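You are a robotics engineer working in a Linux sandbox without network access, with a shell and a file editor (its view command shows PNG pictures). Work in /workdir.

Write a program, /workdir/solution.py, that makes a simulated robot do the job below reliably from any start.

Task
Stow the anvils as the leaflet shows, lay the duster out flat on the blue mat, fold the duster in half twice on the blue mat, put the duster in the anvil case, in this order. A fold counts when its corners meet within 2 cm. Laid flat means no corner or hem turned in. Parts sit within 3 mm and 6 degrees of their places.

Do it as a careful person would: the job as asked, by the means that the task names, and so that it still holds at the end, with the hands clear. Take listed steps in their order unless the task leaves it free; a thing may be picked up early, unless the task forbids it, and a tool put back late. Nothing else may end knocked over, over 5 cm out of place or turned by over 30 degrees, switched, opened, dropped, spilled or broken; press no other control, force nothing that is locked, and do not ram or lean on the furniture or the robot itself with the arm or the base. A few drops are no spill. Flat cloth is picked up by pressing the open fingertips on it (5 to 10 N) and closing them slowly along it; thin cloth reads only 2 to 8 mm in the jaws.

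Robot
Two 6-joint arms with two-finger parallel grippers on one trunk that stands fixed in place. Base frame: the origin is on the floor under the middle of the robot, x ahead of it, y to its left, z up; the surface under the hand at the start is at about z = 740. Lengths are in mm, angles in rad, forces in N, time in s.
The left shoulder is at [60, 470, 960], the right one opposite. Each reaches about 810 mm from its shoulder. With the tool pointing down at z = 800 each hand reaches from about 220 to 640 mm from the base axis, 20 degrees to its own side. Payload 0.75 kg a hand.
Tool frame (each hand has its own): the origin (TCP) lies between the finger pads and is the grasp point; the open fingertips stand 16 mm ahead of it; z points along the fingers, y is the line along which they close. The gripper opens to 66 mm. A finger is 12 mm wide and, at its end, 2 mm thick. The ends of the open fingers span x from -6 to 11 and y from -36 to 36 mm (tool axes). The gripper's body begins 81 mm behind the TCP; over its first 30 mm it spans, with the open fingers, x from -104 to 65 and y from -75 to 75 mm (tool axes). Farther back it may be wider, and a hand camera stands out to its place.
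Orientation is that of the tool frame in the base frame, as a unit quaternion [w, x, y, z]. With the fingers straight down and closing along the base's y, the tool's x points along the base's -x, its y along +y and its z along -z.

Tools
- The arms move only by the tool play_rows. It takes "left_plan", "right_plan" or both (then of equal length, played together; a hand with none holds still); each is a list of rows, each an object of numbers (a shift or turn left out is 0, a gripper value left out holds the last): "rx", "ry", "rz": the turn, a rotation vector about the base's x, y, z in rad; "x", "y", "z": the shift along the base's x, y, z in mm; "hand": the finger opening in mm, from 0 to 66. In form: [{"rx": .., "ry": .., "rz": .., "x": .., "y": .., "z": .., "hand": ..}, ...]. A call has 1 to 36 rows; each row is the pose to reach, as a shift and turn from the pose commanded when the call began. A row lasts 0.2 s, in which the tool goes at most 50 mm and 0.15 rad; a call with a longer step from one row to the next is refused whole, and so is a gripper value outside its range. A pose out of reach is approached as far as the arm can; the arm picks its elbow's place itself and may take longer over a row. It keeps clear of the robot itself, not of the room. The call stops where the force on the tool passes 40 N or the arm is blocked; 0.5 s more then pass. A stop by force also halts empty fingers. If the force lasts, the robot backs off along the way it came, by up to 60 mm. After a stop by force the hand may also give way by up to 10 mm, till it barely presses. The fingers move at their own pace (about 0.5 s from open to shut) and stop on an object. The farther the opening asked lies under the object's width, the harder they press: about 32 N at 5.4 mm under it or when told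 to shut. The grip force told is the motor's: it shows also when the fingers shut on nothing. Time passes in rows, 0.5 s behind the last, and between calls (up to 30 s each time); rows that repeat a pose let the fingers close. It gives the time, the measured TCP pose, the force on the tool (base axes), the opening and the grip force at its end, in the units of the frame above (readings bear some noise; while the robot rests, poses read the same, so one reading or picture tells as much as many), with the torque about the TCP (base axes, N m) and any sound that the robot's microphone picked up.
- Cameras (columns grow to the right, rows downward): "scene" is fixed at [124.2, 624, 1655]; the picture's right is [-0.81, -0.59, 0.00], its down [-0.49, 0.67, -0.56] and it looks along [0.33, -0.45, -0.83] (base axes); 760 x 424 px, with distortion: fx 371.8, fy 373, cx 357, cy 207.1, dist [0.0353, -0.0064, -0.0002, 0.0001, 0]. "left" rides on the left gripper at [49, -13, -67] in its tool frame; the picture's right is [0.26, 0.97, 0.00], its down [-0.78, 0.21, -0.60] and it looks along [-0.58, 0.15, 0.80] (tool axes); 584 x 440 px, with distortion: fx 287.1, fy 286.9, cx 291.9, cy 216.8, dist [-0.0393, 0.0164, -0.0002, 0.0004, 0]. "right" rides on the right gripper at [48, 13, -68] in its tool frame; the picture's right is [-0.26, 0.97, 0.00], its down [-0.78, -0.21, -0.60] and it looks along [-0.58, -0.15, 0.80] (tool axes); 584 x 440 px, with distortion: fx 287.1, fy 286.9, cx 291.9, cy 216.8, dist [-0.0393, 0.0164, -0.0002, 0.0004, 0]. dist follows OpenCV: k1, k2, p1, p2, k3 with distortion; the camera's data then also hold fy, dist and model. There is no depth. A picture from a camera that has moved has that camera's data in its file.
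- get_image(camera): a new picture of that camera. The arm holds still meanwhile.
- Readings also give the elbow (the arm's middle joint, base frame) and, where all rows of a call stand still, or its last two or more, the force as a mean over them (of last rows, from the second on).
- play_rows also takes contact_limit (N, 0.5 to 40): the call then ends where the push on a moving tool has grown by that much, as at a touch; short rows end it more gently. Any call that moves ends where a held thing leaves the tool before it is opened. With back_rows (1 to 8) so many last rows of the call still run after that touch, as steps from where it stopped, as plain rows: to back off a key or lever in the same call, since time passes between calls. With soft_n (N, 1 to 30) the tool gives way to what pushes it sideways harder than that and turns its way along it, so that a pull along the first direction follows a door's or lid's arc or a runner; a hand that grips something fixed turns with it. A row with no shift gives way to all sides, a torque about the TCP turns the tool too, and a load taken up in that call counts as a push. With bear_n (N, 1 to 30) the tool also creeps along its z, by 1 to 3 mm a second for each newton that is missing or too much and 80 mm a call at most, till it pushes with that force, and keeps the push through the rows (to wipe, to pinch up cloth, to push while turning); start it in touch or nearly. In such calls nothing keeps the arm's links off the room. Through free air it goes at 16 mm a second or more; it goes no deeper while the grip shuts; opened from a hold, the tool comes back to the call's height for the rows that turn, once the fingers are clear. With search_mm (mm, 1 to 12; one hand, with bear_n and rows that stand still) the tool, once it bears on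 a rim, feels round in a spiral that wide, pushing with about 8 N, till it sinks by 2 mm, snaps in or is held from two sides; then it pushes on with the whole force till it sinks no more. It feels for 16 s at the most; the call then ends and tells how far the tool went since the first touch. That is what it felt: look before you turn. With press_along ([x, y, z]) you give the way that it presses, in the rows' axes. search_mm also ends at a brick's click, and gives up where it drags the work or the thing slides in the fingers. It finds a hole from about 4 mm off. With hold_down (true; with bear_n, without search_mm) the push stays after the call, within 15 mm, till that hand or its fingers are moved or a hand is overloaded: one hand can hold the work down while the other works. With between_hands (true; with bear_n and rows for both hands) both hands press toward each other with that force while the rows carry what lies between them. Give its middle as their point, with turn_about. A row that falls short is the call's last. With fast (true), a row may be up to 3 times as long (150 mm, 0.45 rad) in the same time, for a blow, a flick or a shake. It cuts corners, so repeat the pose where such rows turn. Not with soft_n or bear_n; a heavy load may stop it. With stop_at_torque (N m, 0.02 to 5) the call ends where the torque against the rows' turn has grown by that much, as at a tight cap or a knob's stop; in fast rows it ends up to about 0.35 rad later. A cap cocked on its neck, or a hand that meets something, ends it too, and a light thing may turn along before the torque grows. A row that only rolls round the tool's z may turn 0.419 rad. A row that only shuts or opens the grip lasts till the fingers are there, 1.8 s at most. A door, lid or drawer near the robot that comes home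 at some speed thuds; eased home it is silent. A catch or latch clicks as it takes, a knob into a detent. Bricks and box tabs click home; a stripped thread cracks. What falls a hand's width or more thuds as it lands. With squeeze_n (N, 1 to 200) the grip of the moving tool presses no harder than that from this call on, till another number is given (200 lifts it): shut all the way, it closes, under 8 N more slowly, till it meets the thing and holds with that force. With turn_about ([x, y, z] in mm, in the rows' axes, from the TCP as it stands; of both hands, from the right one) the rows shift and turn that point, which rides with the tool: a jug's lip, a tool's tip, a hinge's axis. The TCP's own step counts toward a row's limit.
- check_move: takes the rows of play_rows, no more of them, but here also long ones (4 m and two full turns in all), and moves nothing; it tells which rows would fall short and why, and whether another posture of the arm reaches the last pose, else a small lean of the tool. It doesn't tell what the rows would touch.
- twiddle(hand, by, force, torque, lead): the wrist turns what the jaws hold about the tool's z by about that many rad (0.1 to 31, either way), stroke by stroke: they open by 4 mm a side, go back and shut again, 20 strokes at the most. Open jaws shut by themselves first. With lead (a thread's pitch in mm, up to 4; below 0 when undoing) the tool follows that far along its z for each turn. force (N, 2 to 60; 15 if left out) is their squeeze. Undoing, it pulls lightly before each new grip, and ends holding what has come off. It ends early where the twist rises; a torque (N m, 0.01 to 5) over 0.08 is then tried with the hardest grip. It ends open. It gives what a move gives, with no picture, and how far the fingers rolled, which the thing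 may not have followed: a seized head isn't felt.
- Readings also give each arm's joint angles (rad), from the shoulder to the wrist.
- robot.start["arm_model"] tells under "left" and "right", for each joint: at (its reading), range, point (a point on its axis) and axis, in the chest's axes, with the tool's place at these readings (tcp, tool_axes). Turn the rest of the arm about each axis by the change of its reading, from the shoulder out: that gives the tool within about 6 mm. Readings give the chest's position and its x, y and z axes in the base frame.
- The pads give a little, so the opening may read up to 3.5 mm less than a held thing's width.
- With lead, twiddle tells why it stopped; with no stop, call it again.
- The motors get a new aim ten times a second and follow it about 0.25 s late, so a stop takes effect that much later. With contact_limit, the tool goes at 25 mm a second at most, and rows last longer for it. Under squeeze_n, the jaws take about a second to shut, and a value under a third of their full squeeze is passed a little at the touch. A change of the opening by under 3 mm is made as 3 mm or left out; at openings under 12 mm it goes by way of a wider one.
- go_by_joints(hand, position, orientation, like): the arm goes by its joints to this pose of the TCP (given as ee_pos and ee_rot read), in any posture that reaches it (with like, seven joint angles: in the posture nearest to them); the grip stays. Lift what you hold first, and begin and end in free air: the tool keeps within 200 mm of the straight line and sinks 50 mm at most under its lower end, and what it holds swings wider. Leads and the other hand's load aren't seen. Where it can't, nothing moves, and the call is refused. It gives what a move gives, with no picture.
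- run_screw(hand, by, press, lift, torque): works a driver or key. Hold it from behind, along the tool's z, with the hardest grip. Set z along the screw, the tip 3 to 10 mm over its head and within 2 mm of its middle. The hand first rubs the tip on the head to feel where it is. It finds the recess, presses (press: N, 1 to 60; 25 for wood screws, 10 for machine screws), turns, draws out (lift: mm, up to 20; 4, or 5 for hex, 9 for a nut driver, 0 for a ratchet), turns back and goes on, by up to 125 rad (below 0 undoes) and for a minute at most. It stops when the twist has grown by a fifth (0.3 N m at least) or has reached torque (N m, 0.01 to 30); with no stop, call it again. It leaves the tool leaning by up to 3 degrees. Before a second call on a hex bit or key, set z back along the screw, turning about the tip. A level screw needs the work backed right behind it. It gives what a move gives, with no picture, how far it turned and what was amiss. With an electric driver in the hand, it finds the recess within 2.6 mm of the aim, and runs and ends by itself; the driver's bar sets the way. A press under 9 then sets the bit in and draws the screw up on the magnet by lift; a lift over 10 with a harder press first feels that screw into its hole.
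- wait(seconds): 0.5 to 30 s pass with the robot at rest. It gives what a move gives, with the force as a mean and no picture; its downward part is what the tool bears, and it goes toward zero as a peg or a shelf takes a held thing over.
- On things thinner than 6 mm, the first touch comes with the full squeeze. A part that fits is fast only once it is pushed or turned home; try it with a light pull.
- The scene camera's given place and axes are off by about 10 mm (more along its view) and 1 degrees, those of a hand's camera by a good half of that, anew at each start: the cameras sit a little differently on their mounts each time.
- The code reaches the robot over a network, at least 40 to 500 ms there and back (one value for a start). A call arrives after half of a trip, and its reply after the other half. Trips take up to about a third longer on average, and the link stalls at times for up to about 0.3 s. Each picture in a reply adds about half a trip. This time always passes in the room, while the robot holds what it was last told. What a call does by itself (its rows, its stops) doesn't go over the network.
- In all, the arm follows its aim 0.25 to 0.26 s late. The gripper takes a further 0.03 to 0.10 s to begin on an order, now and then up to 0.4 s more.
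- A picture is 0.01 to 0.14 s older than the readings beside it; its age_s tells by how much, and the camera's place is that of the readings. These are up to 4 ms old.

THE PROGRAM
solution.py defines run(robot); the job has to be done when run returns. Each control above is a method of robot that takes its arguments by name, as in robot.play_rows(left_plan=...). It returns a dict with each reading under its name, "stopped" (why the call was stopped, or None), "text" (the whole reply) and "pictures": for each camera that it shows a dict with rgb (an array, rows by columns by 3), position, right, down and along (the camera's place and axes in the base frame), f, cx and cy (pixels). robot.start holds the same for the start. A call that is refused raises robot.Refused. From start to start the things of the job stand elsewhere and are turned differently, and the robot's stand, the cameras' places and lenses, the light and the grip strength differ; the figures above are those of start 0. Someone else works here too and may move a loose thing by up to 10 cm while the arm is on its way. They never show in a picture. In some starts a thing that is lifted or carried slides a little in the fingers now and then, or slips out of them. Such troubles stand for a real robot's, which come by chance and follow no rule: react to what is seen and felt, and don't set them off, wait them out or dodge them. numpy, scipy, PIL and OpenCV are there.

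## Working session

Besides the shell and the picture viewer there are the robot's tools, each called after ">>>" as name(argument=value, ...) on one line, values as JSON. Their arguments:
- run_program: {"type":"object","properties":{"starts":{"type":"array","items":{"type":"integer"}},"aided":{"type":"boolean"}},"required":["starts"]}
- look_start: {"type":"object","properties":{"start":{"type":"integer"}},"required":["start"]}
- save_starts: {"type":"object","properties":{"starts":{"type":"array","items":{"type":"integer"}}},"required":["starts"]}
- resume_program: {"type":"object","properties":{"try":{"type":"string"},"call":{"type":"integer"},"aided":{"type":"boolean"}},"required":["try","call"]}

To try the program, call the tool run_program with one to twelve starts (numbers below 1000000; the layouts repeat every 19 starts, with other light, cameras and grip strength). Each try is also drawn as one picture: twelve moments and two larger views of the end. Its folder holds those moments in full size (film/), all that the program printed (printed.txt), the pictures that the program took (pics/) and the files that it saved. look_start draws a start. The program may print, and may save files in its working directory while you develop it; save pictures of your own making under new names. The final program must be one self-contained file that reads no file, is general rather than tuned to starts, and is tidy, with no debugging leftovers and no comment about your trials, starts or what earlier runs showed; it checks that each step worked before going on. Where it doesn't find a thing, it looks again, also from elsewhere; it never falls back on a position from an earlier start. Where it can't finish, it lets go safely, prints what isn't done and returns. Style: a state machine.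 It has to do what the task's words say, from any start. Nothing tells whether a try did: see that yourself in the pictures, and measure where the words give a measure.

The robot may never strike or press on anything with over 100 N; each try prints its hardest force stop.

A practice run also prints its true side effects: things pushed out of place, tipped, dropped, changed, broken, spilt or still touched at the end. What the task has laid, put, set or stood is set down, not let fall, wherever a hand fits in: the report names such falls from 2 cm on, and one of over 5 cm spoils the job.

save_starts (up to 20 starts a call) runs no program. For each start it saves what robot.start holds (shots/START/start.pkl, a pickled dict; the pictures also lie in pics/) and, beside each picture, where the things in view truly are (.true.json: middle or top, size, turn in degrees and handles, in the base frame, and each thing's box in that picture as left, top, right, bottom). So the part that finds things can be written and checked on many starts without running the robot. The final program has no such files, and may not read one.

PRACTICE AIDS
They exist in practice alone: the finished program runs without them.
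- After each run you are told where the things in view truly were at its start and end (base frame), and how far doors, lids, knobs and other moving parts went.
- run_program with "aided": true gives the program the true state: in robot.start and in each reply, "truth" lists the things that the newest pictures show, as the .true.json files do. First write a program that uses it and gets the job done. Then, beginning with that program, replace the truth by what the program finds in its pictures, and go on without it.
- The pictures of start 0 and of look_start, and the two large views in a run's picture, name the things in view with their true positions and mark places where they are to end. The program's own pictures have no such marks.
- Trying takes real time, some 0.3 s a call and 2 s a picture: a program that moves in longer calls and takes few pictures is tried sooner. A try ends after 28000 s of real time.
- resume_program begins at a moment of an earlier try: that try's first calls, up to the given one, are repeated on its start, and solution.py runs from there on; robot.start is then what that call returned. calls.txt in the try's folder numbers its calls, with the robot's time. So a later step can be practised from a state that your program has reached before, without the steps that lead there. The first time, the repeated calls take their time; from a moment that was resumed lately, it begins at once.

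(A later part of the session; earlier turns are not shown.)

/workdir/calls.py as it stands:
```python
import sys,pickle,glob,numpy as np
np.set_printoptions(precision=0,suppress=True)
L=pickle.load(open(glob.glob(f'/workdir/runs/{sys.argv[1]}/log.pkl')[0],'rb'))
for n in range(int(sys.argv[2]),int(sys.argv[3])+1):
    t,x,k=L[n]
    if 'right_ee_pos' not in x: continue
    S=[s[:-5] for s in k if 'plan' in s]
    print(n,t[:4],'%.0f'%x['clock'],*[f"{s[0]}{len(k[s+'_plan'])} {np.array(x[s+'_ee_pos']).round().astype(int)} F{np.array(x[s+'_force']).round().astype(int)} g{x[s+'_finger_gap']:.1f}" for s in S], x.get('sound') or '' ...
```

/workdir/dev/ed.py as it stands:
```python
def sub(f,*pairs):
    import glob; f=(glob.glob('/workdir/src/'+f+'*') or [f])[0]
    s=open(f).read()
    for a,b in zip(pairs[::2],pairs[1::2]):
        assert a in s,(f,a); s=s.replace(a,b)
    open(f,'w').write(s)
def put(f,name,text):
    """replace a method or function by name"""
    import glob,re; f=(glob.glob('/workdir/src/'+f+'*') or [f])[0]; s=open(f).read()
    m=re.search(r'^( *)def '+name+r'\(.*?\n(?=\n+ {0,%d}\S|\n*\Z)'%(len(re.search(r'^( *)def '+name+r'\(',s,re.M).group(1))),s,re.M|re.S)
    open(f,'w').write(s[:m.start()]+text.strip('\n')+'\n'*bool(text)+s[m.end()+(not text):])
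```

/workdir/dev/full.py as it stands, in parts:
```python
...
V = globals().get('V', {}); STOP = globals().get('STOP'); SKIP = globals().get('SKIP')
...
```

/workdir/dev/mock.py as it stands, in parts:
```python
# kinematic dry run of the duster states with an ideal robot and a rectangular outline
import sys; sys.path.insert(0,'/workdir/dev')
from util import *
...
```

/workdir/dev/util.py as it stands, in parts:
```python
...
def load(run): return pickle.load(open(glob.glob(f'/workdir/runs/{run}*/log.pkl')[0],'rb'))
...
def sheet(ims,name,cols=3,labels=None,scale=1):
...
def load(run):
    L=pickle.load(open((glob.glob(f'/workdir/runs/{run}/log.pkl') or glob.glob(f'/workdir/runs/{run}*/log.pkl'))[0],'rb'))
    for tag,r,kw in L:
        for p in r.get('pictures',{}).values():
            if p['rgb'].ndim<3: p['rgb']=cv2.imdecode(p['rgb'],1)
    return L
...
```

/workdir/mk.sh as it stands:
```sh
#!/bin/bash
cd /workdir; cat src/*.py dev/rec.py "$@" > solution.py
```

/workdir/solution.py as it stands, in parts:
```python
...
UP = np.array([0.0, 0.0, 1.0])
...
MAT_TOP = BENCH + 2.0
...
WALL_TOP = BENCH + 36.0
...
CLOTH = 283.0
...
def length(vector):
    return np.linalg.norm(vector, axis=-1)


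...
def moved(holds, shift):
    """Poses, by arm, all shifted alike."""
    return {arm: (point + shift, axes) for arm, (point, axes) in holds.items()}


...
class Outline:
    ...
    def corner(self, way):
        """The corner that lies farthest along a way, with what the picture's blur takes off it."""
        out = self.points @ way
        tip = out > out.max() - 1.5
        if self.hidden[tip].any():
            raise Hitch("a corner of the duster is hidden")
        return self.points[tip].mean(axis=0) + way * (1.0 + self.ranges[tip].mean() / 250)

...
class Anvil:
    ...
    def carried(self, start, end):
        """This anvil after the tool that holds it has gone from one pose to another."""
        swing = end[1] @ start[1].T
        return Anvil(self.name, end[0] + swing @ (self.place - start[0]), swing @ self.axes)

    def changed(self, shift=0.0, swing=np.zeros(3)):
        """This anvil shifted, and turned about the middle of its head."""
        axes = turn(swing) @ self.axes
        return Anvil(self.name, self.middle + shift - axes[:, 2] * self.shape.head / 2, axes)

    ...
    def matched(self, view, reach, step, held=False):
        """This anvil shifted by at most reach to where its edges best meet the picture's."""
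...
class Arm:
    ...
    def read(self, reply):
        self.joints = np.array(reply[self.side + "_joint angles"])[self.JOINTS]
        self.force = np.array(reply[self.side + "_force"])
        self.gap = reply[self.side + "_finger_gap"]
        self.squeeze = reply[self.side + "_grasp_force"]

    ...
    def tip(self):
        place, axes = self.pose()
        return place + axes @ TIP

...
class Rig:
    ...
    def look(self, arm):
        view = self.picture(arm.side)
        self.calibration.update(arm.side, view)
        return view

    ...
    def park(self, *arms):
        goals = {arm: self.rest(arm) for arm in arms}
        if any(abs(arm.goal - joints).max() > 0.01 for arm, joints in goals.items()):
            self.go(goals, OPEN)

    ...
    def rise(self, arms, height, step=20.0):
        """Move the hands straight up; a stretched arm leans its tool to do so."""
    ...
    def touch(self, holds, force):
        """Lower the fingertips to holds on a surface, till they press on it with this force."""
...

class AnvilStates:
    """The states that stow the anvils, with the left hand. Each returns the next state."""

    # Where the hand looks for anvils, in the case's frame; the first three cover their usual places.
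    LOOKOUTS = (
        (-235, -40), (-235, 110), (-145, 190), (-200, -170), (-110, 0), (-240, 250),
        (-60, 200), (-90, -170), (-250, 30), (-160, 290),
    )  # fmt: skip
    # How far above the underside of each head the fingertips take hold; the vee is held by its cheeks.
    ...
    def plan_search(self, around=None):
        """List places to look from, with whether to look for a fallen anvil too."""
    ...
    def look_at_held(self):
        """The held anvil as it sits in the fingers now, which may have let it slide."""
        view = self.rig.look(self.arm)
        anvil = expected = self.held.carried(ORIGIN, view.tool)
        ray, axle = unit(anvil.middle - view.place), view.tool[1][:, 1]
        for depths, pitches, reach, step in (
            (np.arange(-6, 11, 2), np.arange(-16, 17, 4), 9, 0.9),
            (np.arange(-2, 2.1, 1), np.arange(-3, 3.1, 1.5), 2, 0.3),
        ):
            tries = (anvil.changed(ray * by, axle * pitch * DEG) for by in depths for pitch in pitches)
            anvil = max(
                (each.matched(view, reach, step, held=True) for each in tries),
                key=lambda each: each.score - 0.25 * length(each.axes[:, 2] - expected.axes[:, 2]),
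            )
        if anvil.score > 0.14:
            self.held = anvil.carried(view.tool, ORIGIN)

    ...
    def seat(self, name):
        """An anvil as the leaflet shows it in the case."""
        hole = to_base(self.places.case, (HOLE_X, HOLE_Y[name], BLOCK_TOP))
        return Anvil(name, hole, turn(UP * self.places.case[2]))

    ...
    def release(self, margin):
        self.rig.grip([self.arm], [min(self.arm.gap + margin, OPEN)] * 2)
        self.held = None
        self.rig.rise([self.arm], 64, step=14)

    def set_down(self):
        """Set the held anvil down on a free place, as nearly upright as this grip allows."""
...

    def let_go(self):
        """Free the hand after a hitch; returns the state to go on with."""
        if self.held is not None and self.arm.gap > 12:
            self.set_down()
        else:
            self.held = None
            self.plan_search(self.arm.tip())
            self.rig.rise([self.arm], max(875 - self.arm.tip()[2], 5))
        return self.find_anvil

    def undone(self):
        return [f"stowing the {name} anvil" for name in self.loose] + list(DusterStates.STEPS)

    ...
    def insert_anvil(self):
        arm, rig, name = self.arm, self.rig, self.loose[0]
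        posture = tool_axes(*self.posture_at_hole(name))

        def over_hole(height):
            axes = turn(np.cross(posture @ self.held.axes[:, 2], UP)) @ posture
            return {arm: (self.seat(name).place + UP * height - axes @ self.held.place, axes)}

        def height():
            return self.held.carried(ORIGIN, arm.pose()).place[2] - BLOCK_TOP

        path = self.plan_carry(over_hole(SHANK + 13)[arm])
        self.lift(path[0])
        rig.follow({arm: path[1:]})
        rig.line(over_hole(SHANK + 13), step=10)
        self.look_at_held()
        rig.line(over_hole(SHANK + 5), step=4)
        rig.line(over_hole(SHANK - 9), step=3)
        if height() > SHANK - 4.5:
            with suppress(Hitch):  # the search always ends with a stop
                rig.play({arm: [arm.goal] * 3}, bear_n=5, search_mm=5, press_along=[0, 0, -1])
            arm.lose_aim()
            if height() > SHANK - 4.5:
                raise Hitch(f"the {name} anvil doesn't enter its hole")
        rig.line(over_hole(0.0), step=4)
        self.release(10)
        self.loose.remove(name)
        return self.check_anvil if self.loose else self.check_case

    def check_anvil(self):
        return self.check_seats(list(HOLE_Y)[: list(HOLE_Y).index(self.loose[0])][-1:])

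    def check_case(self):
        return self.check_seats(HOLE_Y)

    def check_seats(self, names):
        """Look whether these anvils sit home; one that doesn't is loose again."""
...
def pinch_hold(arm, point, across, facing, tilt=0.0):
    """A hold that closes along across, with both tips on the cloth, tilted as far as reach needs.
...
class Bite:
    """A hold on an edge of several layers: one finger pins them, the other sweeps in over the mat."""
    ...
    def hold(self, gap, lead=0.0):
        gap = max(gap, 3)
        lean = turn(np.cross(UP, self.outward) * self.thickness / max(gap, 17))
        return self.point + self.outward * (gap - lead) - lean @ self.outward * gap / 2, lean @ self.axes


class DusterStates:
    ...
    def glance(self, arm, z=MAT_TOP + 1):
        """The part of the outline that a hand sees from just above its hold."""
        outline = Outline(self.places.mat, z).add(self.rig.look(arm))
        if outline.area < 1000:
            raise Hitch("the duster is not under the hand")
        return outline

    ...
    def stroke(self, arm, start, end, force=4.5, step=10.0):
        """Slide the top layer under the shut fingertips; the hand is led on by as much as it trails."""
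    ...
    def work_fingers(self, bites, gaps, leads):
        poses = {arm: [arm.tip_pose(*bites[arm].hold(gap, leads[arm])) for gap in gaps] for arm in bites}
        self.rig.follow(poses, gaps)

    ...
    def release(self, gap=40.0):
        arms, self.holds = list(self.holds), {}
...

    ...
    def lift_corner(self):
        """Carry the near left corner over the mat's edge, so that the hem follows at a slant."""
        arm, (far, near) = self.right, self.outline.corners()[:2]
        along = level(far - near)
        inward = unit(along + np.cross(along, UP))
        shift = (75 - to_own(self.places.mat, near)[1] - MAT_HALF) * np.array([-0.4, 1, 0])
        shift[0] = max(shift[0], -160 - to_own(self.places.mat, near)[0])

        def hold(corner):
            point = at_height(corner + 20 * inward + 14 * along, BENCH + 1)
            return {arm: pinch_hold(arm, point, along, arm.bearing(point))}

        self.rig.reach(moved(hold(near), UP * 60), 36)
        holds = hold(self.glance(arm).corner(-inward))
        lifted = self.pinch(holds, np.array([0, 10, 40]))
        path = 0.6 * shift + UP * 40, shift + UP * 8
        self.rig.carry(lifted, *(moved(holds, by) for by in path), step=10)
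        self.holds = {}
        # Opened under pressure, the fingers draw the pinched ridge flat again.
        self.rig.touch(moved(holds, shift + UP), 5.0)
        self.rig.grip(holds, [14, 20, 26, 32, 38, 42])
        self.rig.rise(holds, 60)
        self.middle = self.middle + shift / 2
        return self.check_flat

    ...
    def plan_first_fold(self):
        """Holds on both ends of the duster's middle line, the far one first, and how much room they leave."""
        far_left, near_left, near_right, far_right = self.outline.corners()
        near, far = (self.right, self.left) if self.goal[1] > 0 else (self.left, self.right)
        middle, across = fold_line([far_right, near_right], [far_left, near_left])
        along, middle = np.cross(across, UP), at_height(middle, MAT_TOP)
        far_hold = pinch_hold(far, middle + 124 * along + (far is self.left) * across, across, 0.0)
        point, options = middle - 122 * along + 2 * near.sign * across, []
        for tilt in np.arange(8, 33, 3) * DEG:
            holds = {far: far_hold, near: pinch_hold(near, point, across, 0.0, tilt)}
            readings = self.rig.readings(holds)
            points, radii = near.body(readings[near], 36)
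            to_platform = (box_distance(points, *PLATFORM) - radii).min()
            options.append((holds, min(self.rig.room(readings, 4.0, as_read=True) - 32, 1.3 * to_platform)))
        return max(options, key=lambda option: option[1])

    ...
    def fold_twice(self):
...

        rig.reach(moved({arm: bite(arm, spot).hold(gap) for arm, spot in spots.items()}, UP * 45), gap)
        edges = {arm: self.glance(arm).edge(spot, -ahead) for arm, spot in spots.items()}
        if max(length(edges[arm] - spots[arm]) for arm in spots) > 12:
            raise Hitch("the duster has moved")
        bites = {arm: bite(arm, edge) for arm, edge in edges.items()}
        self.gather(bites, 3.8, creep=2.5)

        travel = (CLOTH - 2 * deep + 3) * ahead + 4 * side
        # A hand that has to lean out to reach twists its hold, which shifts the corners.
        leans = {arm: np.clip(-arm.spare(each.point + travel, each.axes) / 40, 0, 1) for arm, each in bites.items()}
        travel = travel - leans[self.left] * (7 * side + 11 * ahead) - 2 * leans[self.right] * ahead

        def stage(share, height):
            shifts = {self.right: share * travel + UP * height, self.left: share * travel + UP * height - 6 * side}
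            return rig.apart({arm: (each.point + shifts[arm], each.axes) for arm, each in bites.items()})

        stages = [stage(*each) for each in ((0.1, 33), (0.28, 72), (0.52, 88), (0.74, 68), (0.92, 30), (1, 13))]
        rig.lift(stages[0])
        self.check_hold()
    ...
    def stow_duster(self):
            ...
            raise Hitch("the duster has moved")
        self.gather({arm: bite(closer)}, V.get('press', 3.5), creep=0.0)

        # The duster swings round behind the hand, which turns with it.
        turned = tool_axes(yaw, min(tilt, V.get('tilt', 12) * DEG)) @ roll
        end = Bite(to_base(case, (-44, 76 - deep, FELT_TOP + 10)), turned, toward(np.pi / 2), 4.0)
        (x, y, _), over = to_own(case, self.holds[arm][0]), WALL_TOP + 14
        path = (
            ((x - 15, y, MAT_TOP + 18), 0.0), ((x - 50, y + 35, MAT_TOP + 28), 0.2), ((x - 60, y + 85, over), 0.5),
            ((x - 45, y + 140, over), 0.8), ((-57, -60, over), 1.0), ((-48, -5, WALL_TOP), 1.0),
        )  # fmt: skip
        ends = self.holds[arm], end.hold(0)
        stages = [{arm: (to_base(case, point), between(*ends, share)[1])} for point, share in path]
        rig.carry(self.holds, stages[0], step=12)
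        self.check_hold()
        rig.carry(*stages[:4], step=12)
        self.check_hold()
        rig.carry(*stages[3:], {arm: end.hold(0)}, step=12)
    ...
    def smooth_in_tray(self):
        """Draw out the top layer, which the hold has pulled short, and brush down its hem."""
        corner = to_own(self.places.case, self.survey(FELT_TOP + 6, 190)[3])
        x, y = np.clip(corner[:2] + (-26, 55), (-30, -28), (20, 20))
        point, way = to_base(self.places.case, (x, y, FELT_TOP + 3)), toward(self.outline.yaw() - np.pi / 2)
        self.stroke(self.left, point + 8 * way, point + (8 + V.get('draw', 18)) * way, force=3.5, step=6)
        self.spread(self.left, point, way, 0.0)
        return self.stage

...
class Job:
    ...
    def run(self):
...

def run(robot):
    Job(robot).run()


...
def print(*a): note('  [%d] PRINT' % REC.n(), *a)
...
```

```bash
cd /workdir && ls dev; cat > tmp/held.py <<'E'
import sys, pickle, glob; sys.path.insert(0,'/workdir/dev')
from util import *
from multiprocessing import Pool
def one(run):
    src=open('/workdir/runs/%s/solution.py'%run).read(); src=src[:src.index('def run(robot)')]
    G={'V':{}}; exec(src,G); L=load(run); out=[]
    class Done(BaseException): pass
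    class R:
        class Refused(Exception): pass
        start=L[0][1]; n=0; things={}
        def __getattr__(s,name):
            def f(**k):
                R.n+=1
                if R.n>=len(L): raise Done
                return L[R.n][1]
            return f
    A=G['AnvilStates']; old=A.look_at_held; look=G['Rig'].look; last=[]
    def lk(s,a): last[:]=[look(s,a)]; return last[0]
    G['Rig'].look=lk; G['print']=lambda *a:0
    DEG=G['DEG']; length=G['length']
    def new(s):
        b=s.held; old(s); view=last[0]; e=b.carried(G['ORIGIN'],view.tool)
        ray,axle=G['unit'](e.middle-view.place),view.tool[1][:,1]; row=[]
        for d in range(-6,11,2):
            t=max((e.changed(ray*d,axle*p*DEG).matched(view,9,0.9,held=True) for p in range(-16,17,4)),key=lambda x:x.score-0.25*length(x.axes[:,2]-e.axes[:,2]))
            row.append(t.score-0.25*length(t.axes[:,2]-e.axes[:,2]))
        out.append('%s %d %s %s moved %s ray %s'%(run[:3]+run[9:],R.n,b.name,(np.array(row)*100).round().astype(int),(s.held.carried(G['ORIGIN'],view.tool).middle-e.middle).round(1),ray.round(1)))
    A.look_at_held=new
    def stop(s): raise Done
    G['Job'].turn_to_duster=stop
    try: G['Job'](R()).run()
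    except Done: pass
    except Exception as x: out.append(run+repr(x))
    return out
runs=['072_start153','072_start161','072_start167']+[r.split('/')[-1] for r in glob.glob('/workdir/runs/036*')]
for o in Pool(6).map(one,runs): print('\n'.join(o))
E
nproc; OMP_NUM_THREADS=1 OPENBLAS_NUM_THREADS=1 timeout 150 python tmp/held.py
```

```text
a1.py
a2.py
adata.py
base0.py
bite.py
c0.py
c2.py
c3.py
c4.py
c5.py
c6.py
c7.py
cl.py
corner.py
dry.py
e1.py
e10.py
e11.py
e12.py
e13.py
e14.py
e15.py
e16.py
e17.py
e18.py
e2.py
e3.py
e4.py
e5.py
e6.py
e7.py
e8.py
e9.py
ed.py
f1.py
full.py
g1.py
g2.py
hang.py
k1.py
kin.py
meet.py
mock.py
off.py
outl.py
pin.py
rec.py
res.py
scoop.py
setup.py
skew.py
t1.py
tri.py
util.py
x1.py
2
072153 25 flat [34 37 48 39 46 39 39 34 35] moved [-0.7  0.1  0.7] ray [ 0.6  0.  -0.8]
072153 41 vee [18 21 23 25 26 28 27 26 24] moved [ 3.5  1.  -4.6] ray [ 0.5  0.1 -0.8]
072153 61 ball [20 24 30 33 32 27 29 30 28] moved [0.5 0.1 0.5] ray [ 0.6 -0.1 -0.8]
072153 77 spot [22 26 27 27 27 27 26 24 26] moved [ 2.4  0.1 -4.9] ray [ 0.6 -0.1 -0.8]
072161 25 flat [32 39 42 40 39 34 32 30 27] moved [-2.4  0.1  1.8] ray [ 0.6  0.1 -0.8]
072161 41 vee [20 22 25 27 26 27 28 27 28] moved [ 5.3  1.5 -5.6] ray [ 0.5  0.2 -0.8]
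072167 25 flat [28 40 45 41 41 38 35 37 34] moved [-0.2  0.1  1.2] ray [ 0.7  0.  -0.8]
072167 41 vee [22 26 28 27 28 27 26 26 24] moved [0.9 0.4 0.9] ray [ 0.6  0.1 -0.8]
072167 57 ball [19 24 27 30 29 29 27 23 23] moved [0.7 0.1 0.7] ray [ 0.6 -0.1 -0.8]
072167 73 spot [19 21 23 23 23 24 25 26 24] moved [ 5.7 -0.4 -7.2] ray [ 0.7 -0.1 -0.7]
0368 25 flat [32 33 47 40 39 37 36 38 35] moved [-1.2  0.2  1.6] ray [ 0.6 -0.  -0.8]
0368 41 vee [23 26 32 34 33 32 31 31 29] moved [ 0.5  0.2 -0.9] ray [ 0.7  0.2 -0.7]
0368 57 ball [15 18 21 23 24 23 20 21 21] moved [-0.1  0.1 -0.2] ray [ 0.8 -0.2 -0.6]
0368 73 spot [10 14 16 18 18 19 19 18 17] moved [ 1.3  0.2 -2.1] ray [ 0.8 -0.3 -0.5]
0363 29 flat [26 35 33 34 33 32 26 25 26] moved [-1.  -2.   1.4] ray [ 0.5  0.1 -0.8]
0363 45 vee [19 24 29 30 27 26 25 25 23] moved [-0.2 -1.5  0.8] ray [ 0.5  0.1 -0.9]
0363 61 ball [20 24 28 27 29 27 24 26 24] moved [ 0.9 -1.7 -2. ] ray [ 0.6  0.  -0.8]
0363 77 spot [18 21 26 27 23 23 21 20 20] moved [-0.5 -2.   1. ] ray [ 0.5 -0.  -0.8]
03613 25 flat [30 40 37 39 35 37 31 33 30] moved [-1.1  0.4  1.7] ray [ 0.6  0.  -0.8]
03613 47 vee [20 20 25 28 28 27 27 29 27] moved [ 5.9  1.1 -5. ] ray [ 0.5  0.1 -0.8]
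03613 63 ball [25 26 29 36 34 28 28 25 23] moved [ 1.5 -0.4  0.3] ray [ 0.7 -0.1 -0.7]
0367 35 flat [25 28 34 27 30 29 28 25 24] moved [0.9 2.3 0.4] ray [-0.1  0.2 -1. ]
0367 52 flat [24 33 31 38 32 27 26 24 23] moved [-0.1  0.2  1.3] ray [ 0.6  0.  -0.8]
0367 68 vee [15 16 21 24 23 23 20 22 21] moved [ 1.2  0.4 -1.5] ray [ 0.5  0.1 -0.9]
0367 90 ball [19 22 26 31 27 25 25 24 24] moved [ 0.9 -0.2  0.9] ray [ 0.6 -0.1 -0.8]
0367 106 spot [20 24 26 26 25 22 24 23 22] moved [-1.   0.4  1.8] ray [ 0.6 -0.2 -0.8]
0360 25 flat [26 33 37 30 29 29 26 24 20] moved [-1.1 -0.   1.7] ray [ 0.6  0.1 -0.8]
0360 41 vee [19 22 25 27 26 26 26 26 25] moved [ 0.3 -0.1  0.3] ray [ 0.5  0.1 -0.9]
0360 57 ball [24 25 27 31 30 28 29 30 27] moved [-1.4  0.1  1.3] ray [ 0.5 -0.  -0.8]
0360 73 spot [23 29 33 31 28 25 25 26 23] moved [-0.6  0.2  2.1] ray [ 0.5 -0.1 -0.8]
0365 25 flat [23 31 31 30 25 24 22 23 19] moved [-2.3  0.5  1.9] ray [ 0.6 -0.  -0.8]
0365 52 vee [22 28 30 30 30 27 26 27 26] moved [-1.5 -0.1 -0.3] ray [ 0.6  0.1 -0.8]
0365 68 ball [20 23 27 31 32 28 27 26 25] moved [ 0.8 -0.2 -2.3] ray [ 0.7 -0.2 -0.7]
0365 86 spot [13 16 18 19 19 20 21 20 20] moved [ 4.1 -1.2 -4.5] ray [ 0.7 -0.3 -0.6]
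```

```bash
cd /workdir && for r in 066 067 068 069 071 072; do for d in runs/${r}_*; do echo -n "$(basename $d | sed 's/_start/:/') "; grep -h "^layout\|EMPTY\| first \|Hitch in fold_once" $d/trace.txt | sed 's/layout /L/; s/ [a-z]*=[-0-9.a-z]*//g; s/  */ /g; s/\. / /g; s/\.\]/]/g; s/\[ /[/g; s/PRINT Hitch in fold_once//' | cut -c1-60 | tr '\n' ' '; echo; done; done | grep first; grep -n "def rise" -A12 src/40_rig.py; grep -n "def reach" -A22 src/40_rig.py; grep -n "def lift" -A16 src/40_rig.py;  grep -n "def grip" -A8 src/40_rig.py
```

```text
205:    def rise(self, arms, height, step=20.0):
206-        """Move the hands straight up; a stretched arm leans its tool to do so."""
207-        holds = {}
208-        for arm in arms:
209-            arm.press = 0.0
210-            place, axes = arm.pose(arm.goal)
211-            holds[arm] = (place + axes @ TIP, axes)
212-        self.carry(holds, moved(holds, UP * height), step=step)
213-
214-    def touch(self, holds, force):
215-        """Lower the fingertips to holds on a surface, till they press on it with this force."""
216-
217-        def pose(arm, height):
166:    def reach(self, holds, gap=None):
167-        self.go(self.readings(holds), gap)
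168-
169-    def park(self, *arms):
170-        goals = {arm: self.rest(arm) for arm in arms}
171-        if any(abs(arm.goal - joints).max() > 0.01 for arm, joints in goals.items()):
172-            self.go(goals, OPEN)
173-
174-    def carry(self, *stages, step=20.0, gap=None):
175-        """Lead the fingertips through a list of holds, from the first, at which they are."""
176-        legs = [
177-            1e-6 + max(rows_between(start[arm], end[arm], step, 0.09) for arm in start)
178-            for start, end in zip(stages, stages[1:])
179-        ]
180-        ends, poses = np.cumsum(legs), {arm: [] for arm in stages[0]}
181-        for done in self.shares(ends[-1]) * ends[-1]:
182-            leg = min(np.searchsorted(ends, done), len(legs) - 1)
183-            share = 1 - (ends[leg] - done) / legs[leg]
184-            for arm, path in poses.items():
185-                path.append(arm.tip_pose(*between(stages[leg][arm], stages[leg + 1][arm], share)))
186-        self.follow(poses, gap)
187-
188-    def settle(self, holds):
199:    def lift(self, holds, step=10.0):
200-        """Stop pressing, and go straight to holds."""
201-        for arm in holds:
202-            arm.press = 0.0
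203-        self.line({arm: arm.tip_pose(*hold) for arm, hold in holds.items()}, step=step)
204-
205-    def rise(self, arms, height, step=20.0):
206-        """Move the hands straight up; a stretched arm leans its tool to do so."""
207-        holds = {}
208-        for arm in arms:
209-            arm.press = 0.0
210-            place, axes = arm.pose(arm.goal)
211-            holds[arm] = (place + axes @ TIP, axes)
212-        self.carry(holds, moved(holds, UP * height), step=step)
213-
214-    def touch(self, holds, force):
215-        """Lower the fingertips to holds on a surface, till they press on it with this force."""
141:    def grip(self, arms, gaps, **options):
142-        """Move only the fingers, one opening a row."""
143-        self.play({arm: [arm.goal] * len(gaps) for arm in arms}, gaps, **options)
144-
145-    def take_aim(self, arm, joints):
146-        """Go to readings in free air by an absolute command, so that the command is known."""
147-        place, axes = arm.command(joints)
148-        reply = self.robot.go_by_joints(
149-            hand=arm.side,
```

```bash
cd /workdir && python - <<'E'
import sys,re; sys.path.insert(0,'dev')
from util import *
ims=[];lab=[]
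for r in ('072_start152','072_start157','072_start158','072_start166','071_start146','071_start147','072_start154','072_start165'):
    L=load(r); n=int(re.search(r'(\d+) first',open('runs/%s/trace.txt'%r).read()).group(1))
    idx=[k for k in range(n,n+8) if L[k][1].get('pictures') and L[k][0]!='x']
    for k in idx:
        P=L[k][1]['pictures']; c=[c for c in P if c!='scene']
        if c and k>n: ims.append(P[c[0]]['rgb']); lab.append('%s:%d'%(r[-3:],k)); break
sheet(ims,'/workdir/tmp/a.png',4,lab,0.7)
E
for r in 072_start152 072_start157 072_start158 072_start154; do n=$(grep -o '^[0-9]* first' runs/$r/trace.txt | cut -d' ' -f1); echo $r; python calls.py $r $((n-15)) $((n-5)) | cut -c1-130; done
```

```text
072_start152
86 play 179 l13 [ 321  300 1044] F[ 6 -6  3] g36.0 
87 play 183 r17 [326  61 818] F[ -3 -12   2] g35.6 
88 play 187 l15 [568  57 826] F[-7  8  2] g36.0 
90 play 190 l8 [566  57 765] F[-11  12   4] g36.0 r8 [326  61 760] F[ -2 -10   4] g35.6 
91 play 191 l1 [566  57 765] F[-10  10   7] g36.0 r1 [326  61 760] F[-3 -8  6] g36.0 
92 play 192 l1 [567  57 765] F[-8  8  7] g36.0 r1 [326  61 759] F[-2 -2  8] g36.0 
93 play 193 l1 [567  57 765] F[-9  8  9] g36.0 
94 play 196 l2 [568  57 765] F[-9 10  8] g2.3 r2 [327  62 760] F[ -4 -12   8] g2.3 
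95 play 198 l7 [568  58 804] F[ 2 -1 -5] g2.3 r7 [327  58 796] F[ 1  2 -6] g2.3 
072_start157
58 play 142 r9 [ 454 -234 1073] F[-5 -3 -2] g66.0 
60 play 148 l17 [317 -79 818] F[-2  4  3] g36.0 
61 play 151 r12 [564 -90 820] F[-12 -11   3] g36.0 
63 play 155 r8 [561 -90 760] F[-10  -8   6] g36.0 l8 [317 -75 761] F[-5 14  7] g36.0 
64 play 156 r1 [562 -90 760] F[-5 -4  7] g36.0 l1 [317 -76 760] F[-6 18 11] g35.5 
65 play 157 r1 [562 -90 760] F[-6 -5 10] g35.9 
66 play 160 r2 [562 -89 760] F[-10  -9   7] g2.0 l2 [318 -77 760] F[-2  5  8] g6.8 
67 play 162 r7 [561 -88 799] F[ 2  2 -7] g2.0 l7 [320 -79 800] F[  6 -14  -5] g2.4 
072_start158
75 play 147 r9 [ 320  -98 1072] F[ -8 -11  -7] g65.8 
77 play 149 r7 [ 273   34 1071] F[ -4 -10  -3] g65.8 
79 play 153 r13 [ 326 -298 1046] F[8 6 4] g35.8 
80 play 157 l17 [308 -80 821] F[-6 16  2] g35.6 
81 play 161 r14 [554 -82 819] F[-14 -13   2] g35.8 
83 play 163 r8 [552 -83 761] F[-16 -14   8] g35.8 l8 [307 -78 762] F[-7 16  8] g35.3 
84 play 165 r2 [552 -80 761] F[-2 -1  7] g2.2 l2 [308 -80 762] F[-6 18  8] g2.2 
85 play 167 r6 [552 -80 799] F[ 4  4 -6] g2.2 l6 [309 -81 800] F[ 2 -4 -4] g2.2 
072_start154
112 play 200 r13 [ 327 -296 1045] F[7 5 2] g36.0 
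113 play 204 l17 [312 -73 819] F[-5 16  1] g35.8 
114 play 208 r15 [565 -75 821] F[-9 -8  2] g36.0 
116 play 210 r8 [564 -76 762] F[-4 -3  7] g36.2 l8 [312 -74 763] F[0 1 4] g35.9 
117 play 211 r1 [564 -76 762] F[-7 -6  6] g36.2 l1 [312 -74 763] F[ 2 -6  8] g35.9 
118 play 212 r1 [564 -75 762] F[-10  -9   7] g36.2 
119 play 213 r1 [565 -75 762] F[-13 -12   8] g36.2 
120 play 218 r2 [567 -75 762] F[-2 -2  7] g2.4 l2 [313 -74 763] F[ 1 -2  8] g2.5 
121 play 220 r7 [566 -74 803] F[12 12 -5] g2.4 l7 [313 -73 802] F[ 1 -5 -6] g2.5 
```

View /workdir/tmp/a.png

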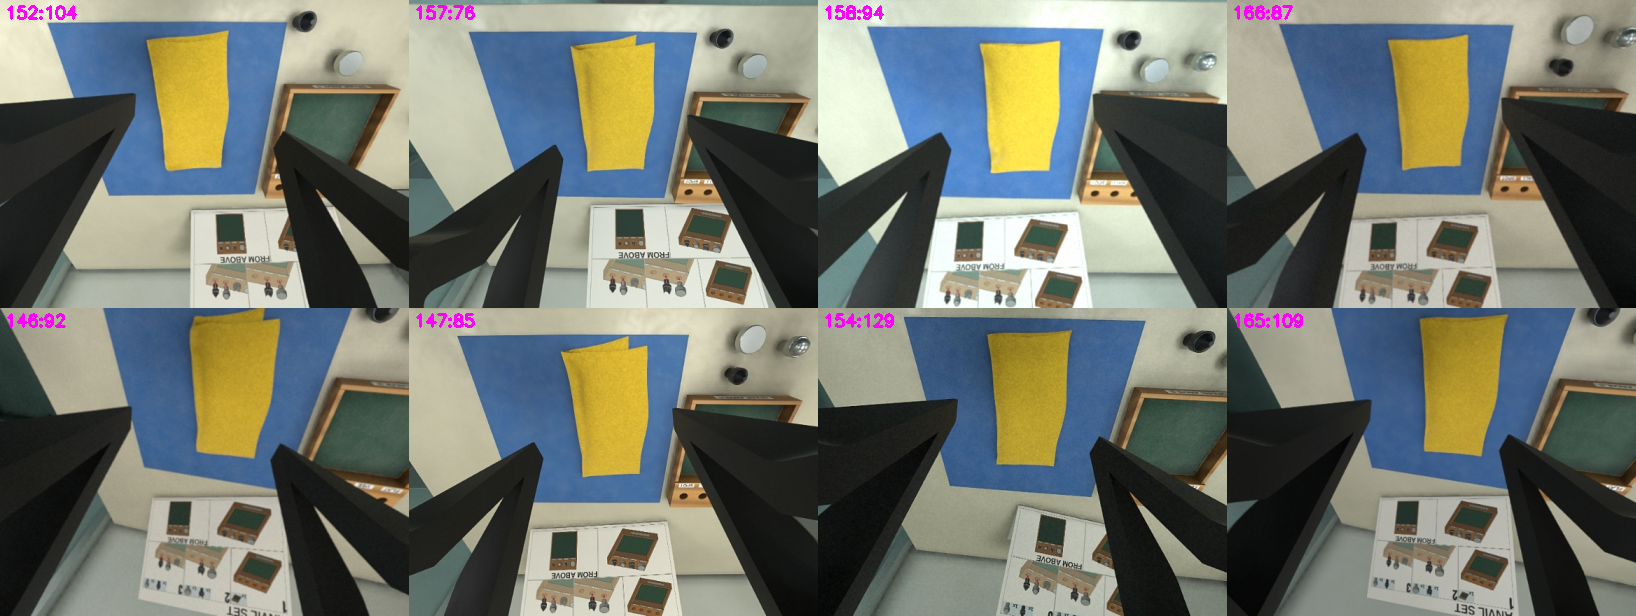

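```bash
cd /workdir && cat tf.sh tr.sh | head; cat > tmp/pin.py <<'E'
import sys,re,glob; sys.path.insert(0,'dev')
from util import *
for d in sorted(sum([glob.glob('runs/%s_*'%r) for r in ('066','067','068','069','071','072')],[])):
    t=open(d+'/trace.txt').read(); m=re.search(r'(\d+) first ([\d.]+) D-A \[(.*?)\] C-B \[(.*?)\]',t)
    if not m or 'layout' not in t: continue
    r=d[5:]; n=int(m.group(1)); L=load(r); DA,CB=[np.array(m.group(i).split(),float).astype(int) for i in (3,4)]
    ev=[]
    for k in range(n-22,n-2):
        x=L[k][1]
        if 'left_finger_gap' in x and not x.get('pictures') and max(x['left_ee_pos'][2],x['right_ee_pos'][2])<812 and min(x['left_finger_gap'],x['right_finger_gap'])<15:
            near,far=sorted(('left','right'),key=lambda s:x[s+'_ee_pos'][0])
            if not ev:
                p=L[k-1][1]; ev.append('F%.0f,%.0f dy%.1f,%.1f'%(p[near+'_force'][2],p[far+'_force'][2],x[near+'_ee_pos'][1]-p[near+'_ee_pos'][1],x[far+'_ee_pos'][1]-p[far+'_ee_pos'][1]))
            ev.append('%.1f/%.1f'%(x[near+'_finger_gap'],x[far+'_finger_gap']))
    bad=max(np.hypot(*DA),np.hypot(*CB))>12
    print(r[:3],r[9:],'L'+re.search(r'layout (\d+)',t).group(1),near[0],DA,CB,*ev,'BAD'*int(bad))
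E
timeout 120 python tmp/pin.py
```

```text
#!/bin/bash
# trace without the towing lines (only the last flat check)
for d in runs/$1*; do ./tr.sh ${d#runs/}/ ${2:-1} 200 | awk '/^==/{next} / flat \[/{f=$0; sub(/.*-> /,"",f); n++; next} {if(f){print "x" n, f; f=""}; print} END{if(f)print "x" n, f}' | sed 's/ slid[^e].*//; s/PRINT //; s/_fold//; s/DCB-A//' | cut -c1-${3:-130}; done
#!/bin/bash
for d in $([[ $1 == */ ]] && echo runs/$1 || echo runs/$1*); do echo "== $d"; tail -n +${2:-1} $d/trace.txt | awk '/^Traceback/{t=1} t&&/^  /{if(/^  File/)l=$0; next} /^Traceback/{next} /^  stroke/{printf "%s -> ", substr($0,10); next} {if(t&&l){print l; l=""} print}' | sed 's/, /,/g; s/\. \+/ /g; s/\.\]/]/g; s/\[ \+/[/g; s/  \+/ /g' | cut -c1-${3:-150}; done
```

```bash
cd /workdir && grep -h " first" runs/072_start157/trace.txt; sed -i 's/(\\d+) first (/(\\d+) first_fold (/; s/m.group(i).split()/m.group(i).replace(","," ").split()/' tmp/pin.py; timeout 120 python tmp/pin.py
```

```text
72 first_fold 40.5 D-A [ 11. -33.] C-B [16. -3.] 
066 57 L0 r [3 3] [ 0 -5] F10,8 dy1.4,0.0 2.2/2.2 2.2/2.2 
066 58 L1 l [9 5] [3 1] F10,8 dy-1.6,-1.7 2.4/1.9 2.4/1.9 
066 59 L2 l [4 4] [ 2 -3] F10,8 dy-0.9,-1.2 2.1/2.7 2.1/2.5 
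066 60 L3 r [4 3] [ 3 -3] F8,11 dy2.5,1.7 5.4/2.8 2.2/2.5 
066 62 L5 l [4 6] [ 2 -3] F9,9 dy-0.1,0.9 7.0/2.4 2.2/2.4 
066 67 L10 l [3 4] [ 2 -3] F10,10 dy-0.6,-2.4 3.2/2.2 2.9/2.2 
066 70 L13 l [ 16 -26] [14 -3] F9,10 dy-2.2,-0.6 8.8/2.3 1.7/2.3 BAD
066 71 L14 l [2 8] [ 1 -3] F10,8 dy-0.8,0.6 2.9/2.2 2.5/2.2 
066 72 L15 l [5 3] [ 3 -2] F8,9 dy-1.4,-3.8 2.0/2.0 2.0/1.9 
066 74 L17 l [6 1] [ 1 -3] F10,10 dy3.0,-1.1 3.4/2.4 2.6/2.2 
067 78 L2 l [4 4] [  2 -13] F10,8 dy-3.2,-0.6 2.2/2.7 2.2/2.5 BAD
067 81 L5 l [6 6] [ 3 -3] F12,8 dy-2.0,0.6 2.5/2.2 2.5/2.2 
067 82 L6 l [4 3] [ 3 -3] F8,8 dy-2.3,-0.8 2.4/2.8 2.4/2.4 
067 83 L7 l [3 3] [ 2 -3] F10,10 dy-1.8,-1.4 2.3/3.0 2.2/2.6 
067 84 L8 l [3 5] [ 2 -4] F11,10 dy-0.3,-1.6 2.0/2.0 2.0/2.0 
067 85 L9 l [4 2] [ 2 -3] F9,10 dy0.5,-2.1 2.5/2.5 2.5/2.5 
067 87 L11 r [11 -6] [ 8 -5] F10,9 dy1.3,-0.7 3.2/2.2 2.2/2.2 BAD
067 88 L12 l [9 0] [9 6] F9,8 dy-1.6,1.9 3.1/2.2 2.9/2.0 
067 89 L13 l [3 2] [ 2 -4] F10,9 dy-1.5,2.2 4.8/2.4 2.1/2.2 
067 92 L16 l [0 3] [-1 -6] F9,8 dy0.7,-0.5 3.4/2.0 2.7/2.0 
068 76 L0 r [2 4] [ 0 -6] F9,9 dy1.0,2.3 2.9/2.2 2.9/2.2 
068 79 L3 r [3 3] [ 1 -5] F9,10 dy2.2,1.0 5.8/2.0 2.0/2.0 
068 81 L5 l [10 -3] [10 -7] F8,8 dy-0.1,-1.1 2.7/2.6 2.6/2.5 BAD
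068 83 L7 l [5 4] [ 3 -5] F9,8 dy-2.3,0.3 2.2/2.5 2.2/2.3 
068 84 L8 l [3 2] [ 3 -7] F8,10 dy-0.3,-1.7 2.0/3.7 2.0/2.0 
068 85 L9 l [5 3] [ 4 -3] F8,10 dy-1.5,1.1 2.2/2.2 2.2/2.2 
068 86 L10 l [3 2] [ 2 -5] F9,8 dy-2.0,1.7 2.6/2.2 2.5/2.1 
068 88 L12 l [ 5 -2] [ 2 -4] F8,8 dy-2.4,1.4 2.0/2.2 2.0/2.2 
068 89 L13 l [6 3] [ 3 -1] F9,8 dy-1.1,3.1 3.4/2.2 2.8/2.2 
068 90 L14 l [5 3] [ 3 -4] F10,8 dy-2.5,2.2 2.0/2.7 2.0/2.4 
068 91 L15 l [10  1] [  6 -27] F8,9 dy-3.3,0.0 0.0/2.2 35.5/2.2 35.9/2.2 35.5/2.2 35.5/2.2 3.0/2.2 2.6/2.2 BAD
068 92 L16 l [4 4] [ 2 -3] F9,8 dy-2.4,0.1 2.0/2.8 2.0/2.5 
069 100 L5 l [3 6] [  1 -16] F8,9 dy-2.9,-1.3 2.3/2.7 2.3/2.3 BAD
069 102 L7 l [3 4] [ 2 -4] F8,8 dy0.3,-1.4 4.9/2.7 3.0/2.4 
069 103 L8 l [2 3] [ 0 -2] F8,8 dy-0.3,3.3 2.6/3.6 2.6/2.1 
069 105 L10 l [3 3] [ 2 -6] F8,8 dy-2.5,-1.3 2.6/2.1 2.6/2.1 
069 107 L12 l [3 2] [ 3 -3] F8,10 dy0.1,0.9 2.0/2.6 2.0/2.6 
069 108 L13 l [11  2] [ 4 -3] F8,10 dy-1.9,-0.6 2.2/2.4 2.2/2.4 
069 109 L14 l [7 3] [  3 -15] F8,8 dy1.0,1.3 4.4/0.0 4.4/35.6 4.4/36.0 4.0/36.0 4.0/4.4 2.8/2.0 BAD
069 110 L15 l [ 18 -30] [17 -4] F9,8 dy-4.0,-0.4 2.2/2.2 2.2/2.2 BAD
069 111 L16 l [5 3] [ 3 -5] F9,8 dy0.4,-2.6 2.6/2.6 2.6/2.6 
069 95 L0 r [2 5] [ 1 -4] F10,9 dy1.7,0.6 2.2/2.4 2.2/2.4 
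069 98 L3 r [1 4] [ 0 -8] F10,9 dy1.6,-0.9 3.1/1.9 2.2/1.9 
071 133 L0 r [2 3] [ 0 -5] F10,8 dy2.2,0.3 2.4/2.4 2.4/2.4 
071 135 L2 l [0 2] [-2 -3] F8,9 dy-0.1,0.5 7.7/2.1 2.4/2.1 
071 136 L3 r [10 -8] [ 7 -4] F9,11 dy2.0,0.4 2.8/2.5 2.5/2.5 BAD
071 138 L5 l [ 6 -2] [ 1 -3] F9,10 dy-1.7,1.1 7.4/2.3 2.3/2.3 
071 140 L7 l [-2  3] [-4 -3] F8,10 dy-0.5,-1.1 7.2/2.7 2.4/2.4 
071 141 L8 l [4 1] [-1 -3] F9,9 dy-1.3,1.5 2.0/2.2 2.0/2.2 
071 143 L10 l [4 4] [ 3 -5] F9,8 dy-0.8,-0.6 3.2/2.6 2.6/2.6 
071 145 L12 l [3 5] [ 2 -3] F11,12 dy-0.2,-0.5 2.5/2.5 2.5/2.5 
071 146 L13 l [ 15 -25] [15 -3] F8,8 dy-0.4,1.3 8.1/2.2 1.8/2.2 BAD
071 147 L14 l [ 15 -33] [15 -3] F10,9 dy-1.0,-0.2 6.3/2.1 2.1/2.1 BAD
071 149 L16 l [1 4] [ 0 -5] F9,9 dy-0.1,-0.9 2.1/2.1 2.1/2.1 
072 152 L0 r [9 2] [ 21 -23] F8,9 dy1.0,0.0 2.3/2.3 2.3/2.3 BAD
072 154 L2 l [3 4] [ 3 -4] F9,8 dy0.2,-0.4 2.5/2.4 2.5/2.4 
072 156 L4 l [4 4] [ 3 -6] F9,8 dy-0.5,-1.1 2.8/2.0 2.5/2.0 
072 157 L5 l [ 11 -33] [16 -3] F11,10 dy-1.2,1.5 6.8/2.0 2.4/2.0 BAD
072 158 L6 l [0 0] [  0 -16] F8,8 dy-1.8,3.0 2.2/2.2 2.2/2.2 BAD
072 163 L11 r [3 3] [ 1 -5] F8,9 dy1.2,0.6 2.4/2.4 2.4/2.4 
072 165 L13 l [3 6] [ 2 -2] F10,9 dy-1.4,2.9 2.7/2.5 2.5/2.5 
072 166 L14 l [-2  2] [ -3 -13] F9,8 dy0.7,-2.9 4.2/2.3 2.9/2.3 BAD
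```

```bash
cd /workdir && python - <<'E'
import sys,re; sys.path.insert(0,'dev')
from util import *
ims=[];lab=[]
for s in (165,163,158,166):
    L=load('072_start%d'%s); t=open('runs/072_start%d/trace.txt'%s).read()
    a=int(re.search(r'(\d+) second',t).group(1)); b=int(re.search(r'(\d+) stowed',t).group(1))
    P=lambda k:[p['rgb'] for c,p in L[k][1].get('pictures',{}).items() if c!='scene']
    hi=lambda k:P(k) and L[k][1]['left_finger_gap']>60 if 'left_finger_gap' in L[k][1] else P(k)
    ks=[[k for k in range(a+1,b) if P(k)][0],[k for k in range(a+1,b) if P(k)][-1],[k for k in range(b+1,len(L)) if P(k)][0]]
    for k in ks:
        im=P(k)[0]; f=im.astype(int); m=(f[...,0]>f[...,2]*2.6)&(f[...,1]>f[...,2]*2.2)&(f[...,0]>90)
        y,x=np.nonzero(m); cx,cy=np.median(x),np.median(y); sc=0.45
        ims.append(cv2.warpAffine(im,np.array([[sc,0,cx-292*sc],[0,sc,cy-220*sc]]),(584,440),flags=cv2.WARP_INVERSE_MAP|cv2.INTER_CUBIC)); lab.append('%d:%d'%(s,k))
sheet(ims,'/workdir/tmp/a.png',3,lab,0.7)
E
```

```text
(no output)
```

View /workdir/tmp/a.png

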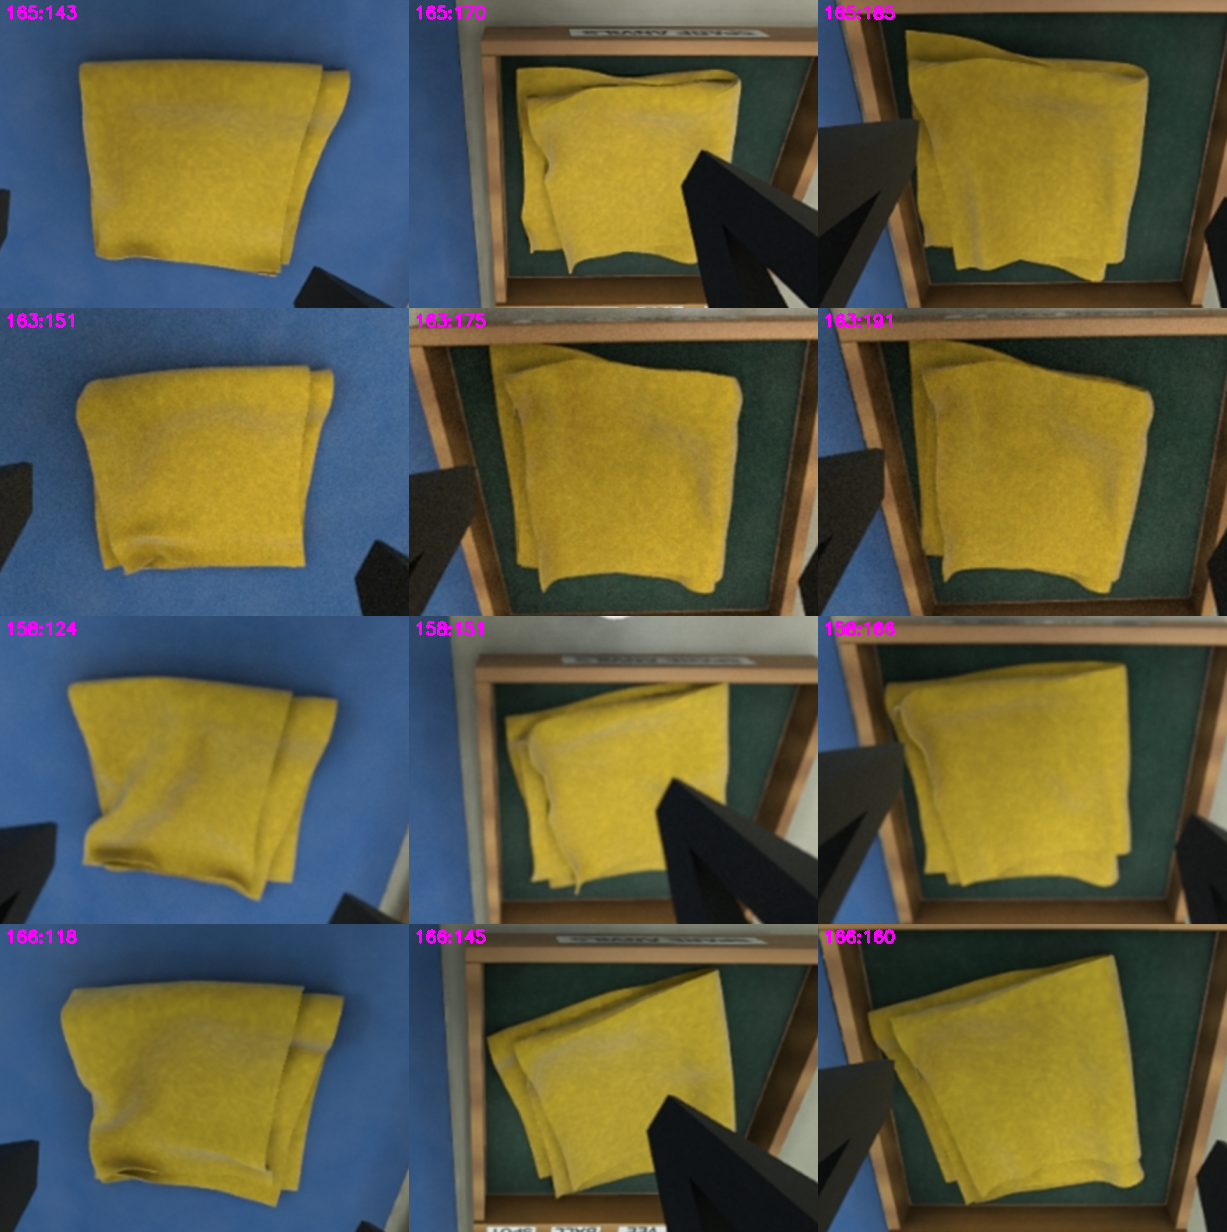

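```bash
cd /workdir && cp -r src tmp/src_072 && python - <<'E'
import sys; sys.path.insert(0,'dev')
from ed import *
sub('50',"key=lambda each: each.score - 0.25 * length(each.axes[:, 2] - expected.axes[:, 2]),\n            )","key=likelihood,\n            )",
"        for depths, pitches, reach, step in (\n            (np.arange(-6, 11, 2),","""
        # A picture says little about depth, so a change of it has to show clearly.
        def likelihood(each):
            turned, sunk = each.axes[:, 2] - expected.axes[:, 2], (each.middle - expected.middle) @ ray
            return each.score - 0.25 * length(turned) - 0.025 * abs(sunk)

        for depths, pitches, reach, step in (
            (np.arange(-2, 7, 2),""",
"""            anvil = max(
                (each.matched(view, reach, step, held=True) for each in tries),
                key=likelihood,
            )
""","""            anvil = max((each.matched(view, reach, step, held=True) for each in tries), key=likelihood)
""",
"""        self.release(10)
        self.loose.remove(name)
        return self.check_anvil if self.loose else self.check_case
""","""        self.release(10)
        return self.check_anvil
""")
put('50','let_go','''
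    def let_go(self):
        """Free the hand after a hitch; returns the state to go on with."""
        if self.held is not None and self.arm.gap > 12:
            self.set_down()
            return self.find_anvil
        self.held, tip = None, self.arm.tip()
        self.plan_search(tip)
        self.rig.rise([self.arm], max(875 - tip[2], 5))
        over_hole = self.loose and length((tip - self.seat(self.loose[0]).place)[:2]) < 30
        return self.check_anvil if over_hole else self.find_anvil
''')
put('50','check_anvil','''
    def check_anvil(self):
        name = self.loose.pop(0)
        return self.check_seats([name]) if self.loose else self.check_case
''')
sub('60',"""        self.rig.reach(moved(hold(near), UP * 60), 36)
        holds = hold(self.glance(arm).corner(-inward))
""","""        self.rig.reach(moved(hold(near), UP * 72), 36)
        closer = self.glance(arm)
        with suppress(Hitch):  # a finger may hide the corner's very tip
            near = closer.corner(-inward)
        holds = hold(near)
""",
'2 * near.sign * across','1.6 * near.sign * across',
'(CLOTH - 2 * deep + 3) * ahead + 4 * side','(CLOTH - 2 * deep + 4) * ahead + 2 * side',
'(7 * side + 11 * ahead)','(2 * side + 10 * ahead)',
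"((x - 50, y + 35, MAT_TOP + 28), 0.2), ((x - 60, y + 85, over), 0.5),","((x - 50 + V.get('cut', 0) * 0.6, y + 35, MAT_TOP + 28), 0.2), ((x - 60 + V.get('cut', 0), y + 85, over), 0.5),",
"((x - 45, y + 140, over), 0.8), ((-57, -60, over), 1.0), ((-48, -5, WALL_TOP), 1.0)","((x - 45 + V.get('cut', 0), y + 140, over), 0.8), ((-46, -60, over), 1.0), ((-44, -5, WALL_TOP), 1.0)",
"""        self.stroke(self.left, point + 8 * way, point + (8 + V.get('draw', 18)) * way, force=3.5, step=6)
""","""        self.spread(self.left, point - 48 * way, way, 0.0, to_hem=False)
""")
put('60','spread','''
    def spread(self, arm, point, way, facing, to_hem=True):
        """Pin the cloth with one finger, and with the other brush it down along a way."""
        bite = Bite(point, pinch_hold(arm, point + 24 * way, way, facing)[1], way, -3.0)
        self.rig.park(self.left if arm is self.right else self.right)
        self.rig.reach(moved({arm: bite.hold(12)}, UP * 42), 12)
        self.rig.touch({arm: bite.hold(12)}, 3.0)
        self.work_fingers({arm: bite}, np.arange(18, 46 if to_hem else 64, 4.5), {arm: -5.0})
        if to_hem:
            # A hem keeps the bend that the fingers gave it, unless it is bent back a little.
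            bite.thickness, arm.press = 0.5, arm.press + 3
            self.work_fingers({arm: bite}, [45, 45], {arm: -2.0})
            self.work_fingers({arm: bite}, [41, 39, 37], {arm: 1.0})
        self.rig.rise([arm], 70)
''')
E
cat > tmp/p.py <<'E'
SKIP=1; ONCE=1; PROBE=1; LATE=230; V=dict(); VS={(1,15):dict(anv=1),(0,7,13,16):dict(cut=18)}
E
./mk.sh tmp/p.py dev/full.py && python -c "import solution" && python -m pyflakes solution.py | head -5
```

```text
python3.13: No module named pyflakes
```

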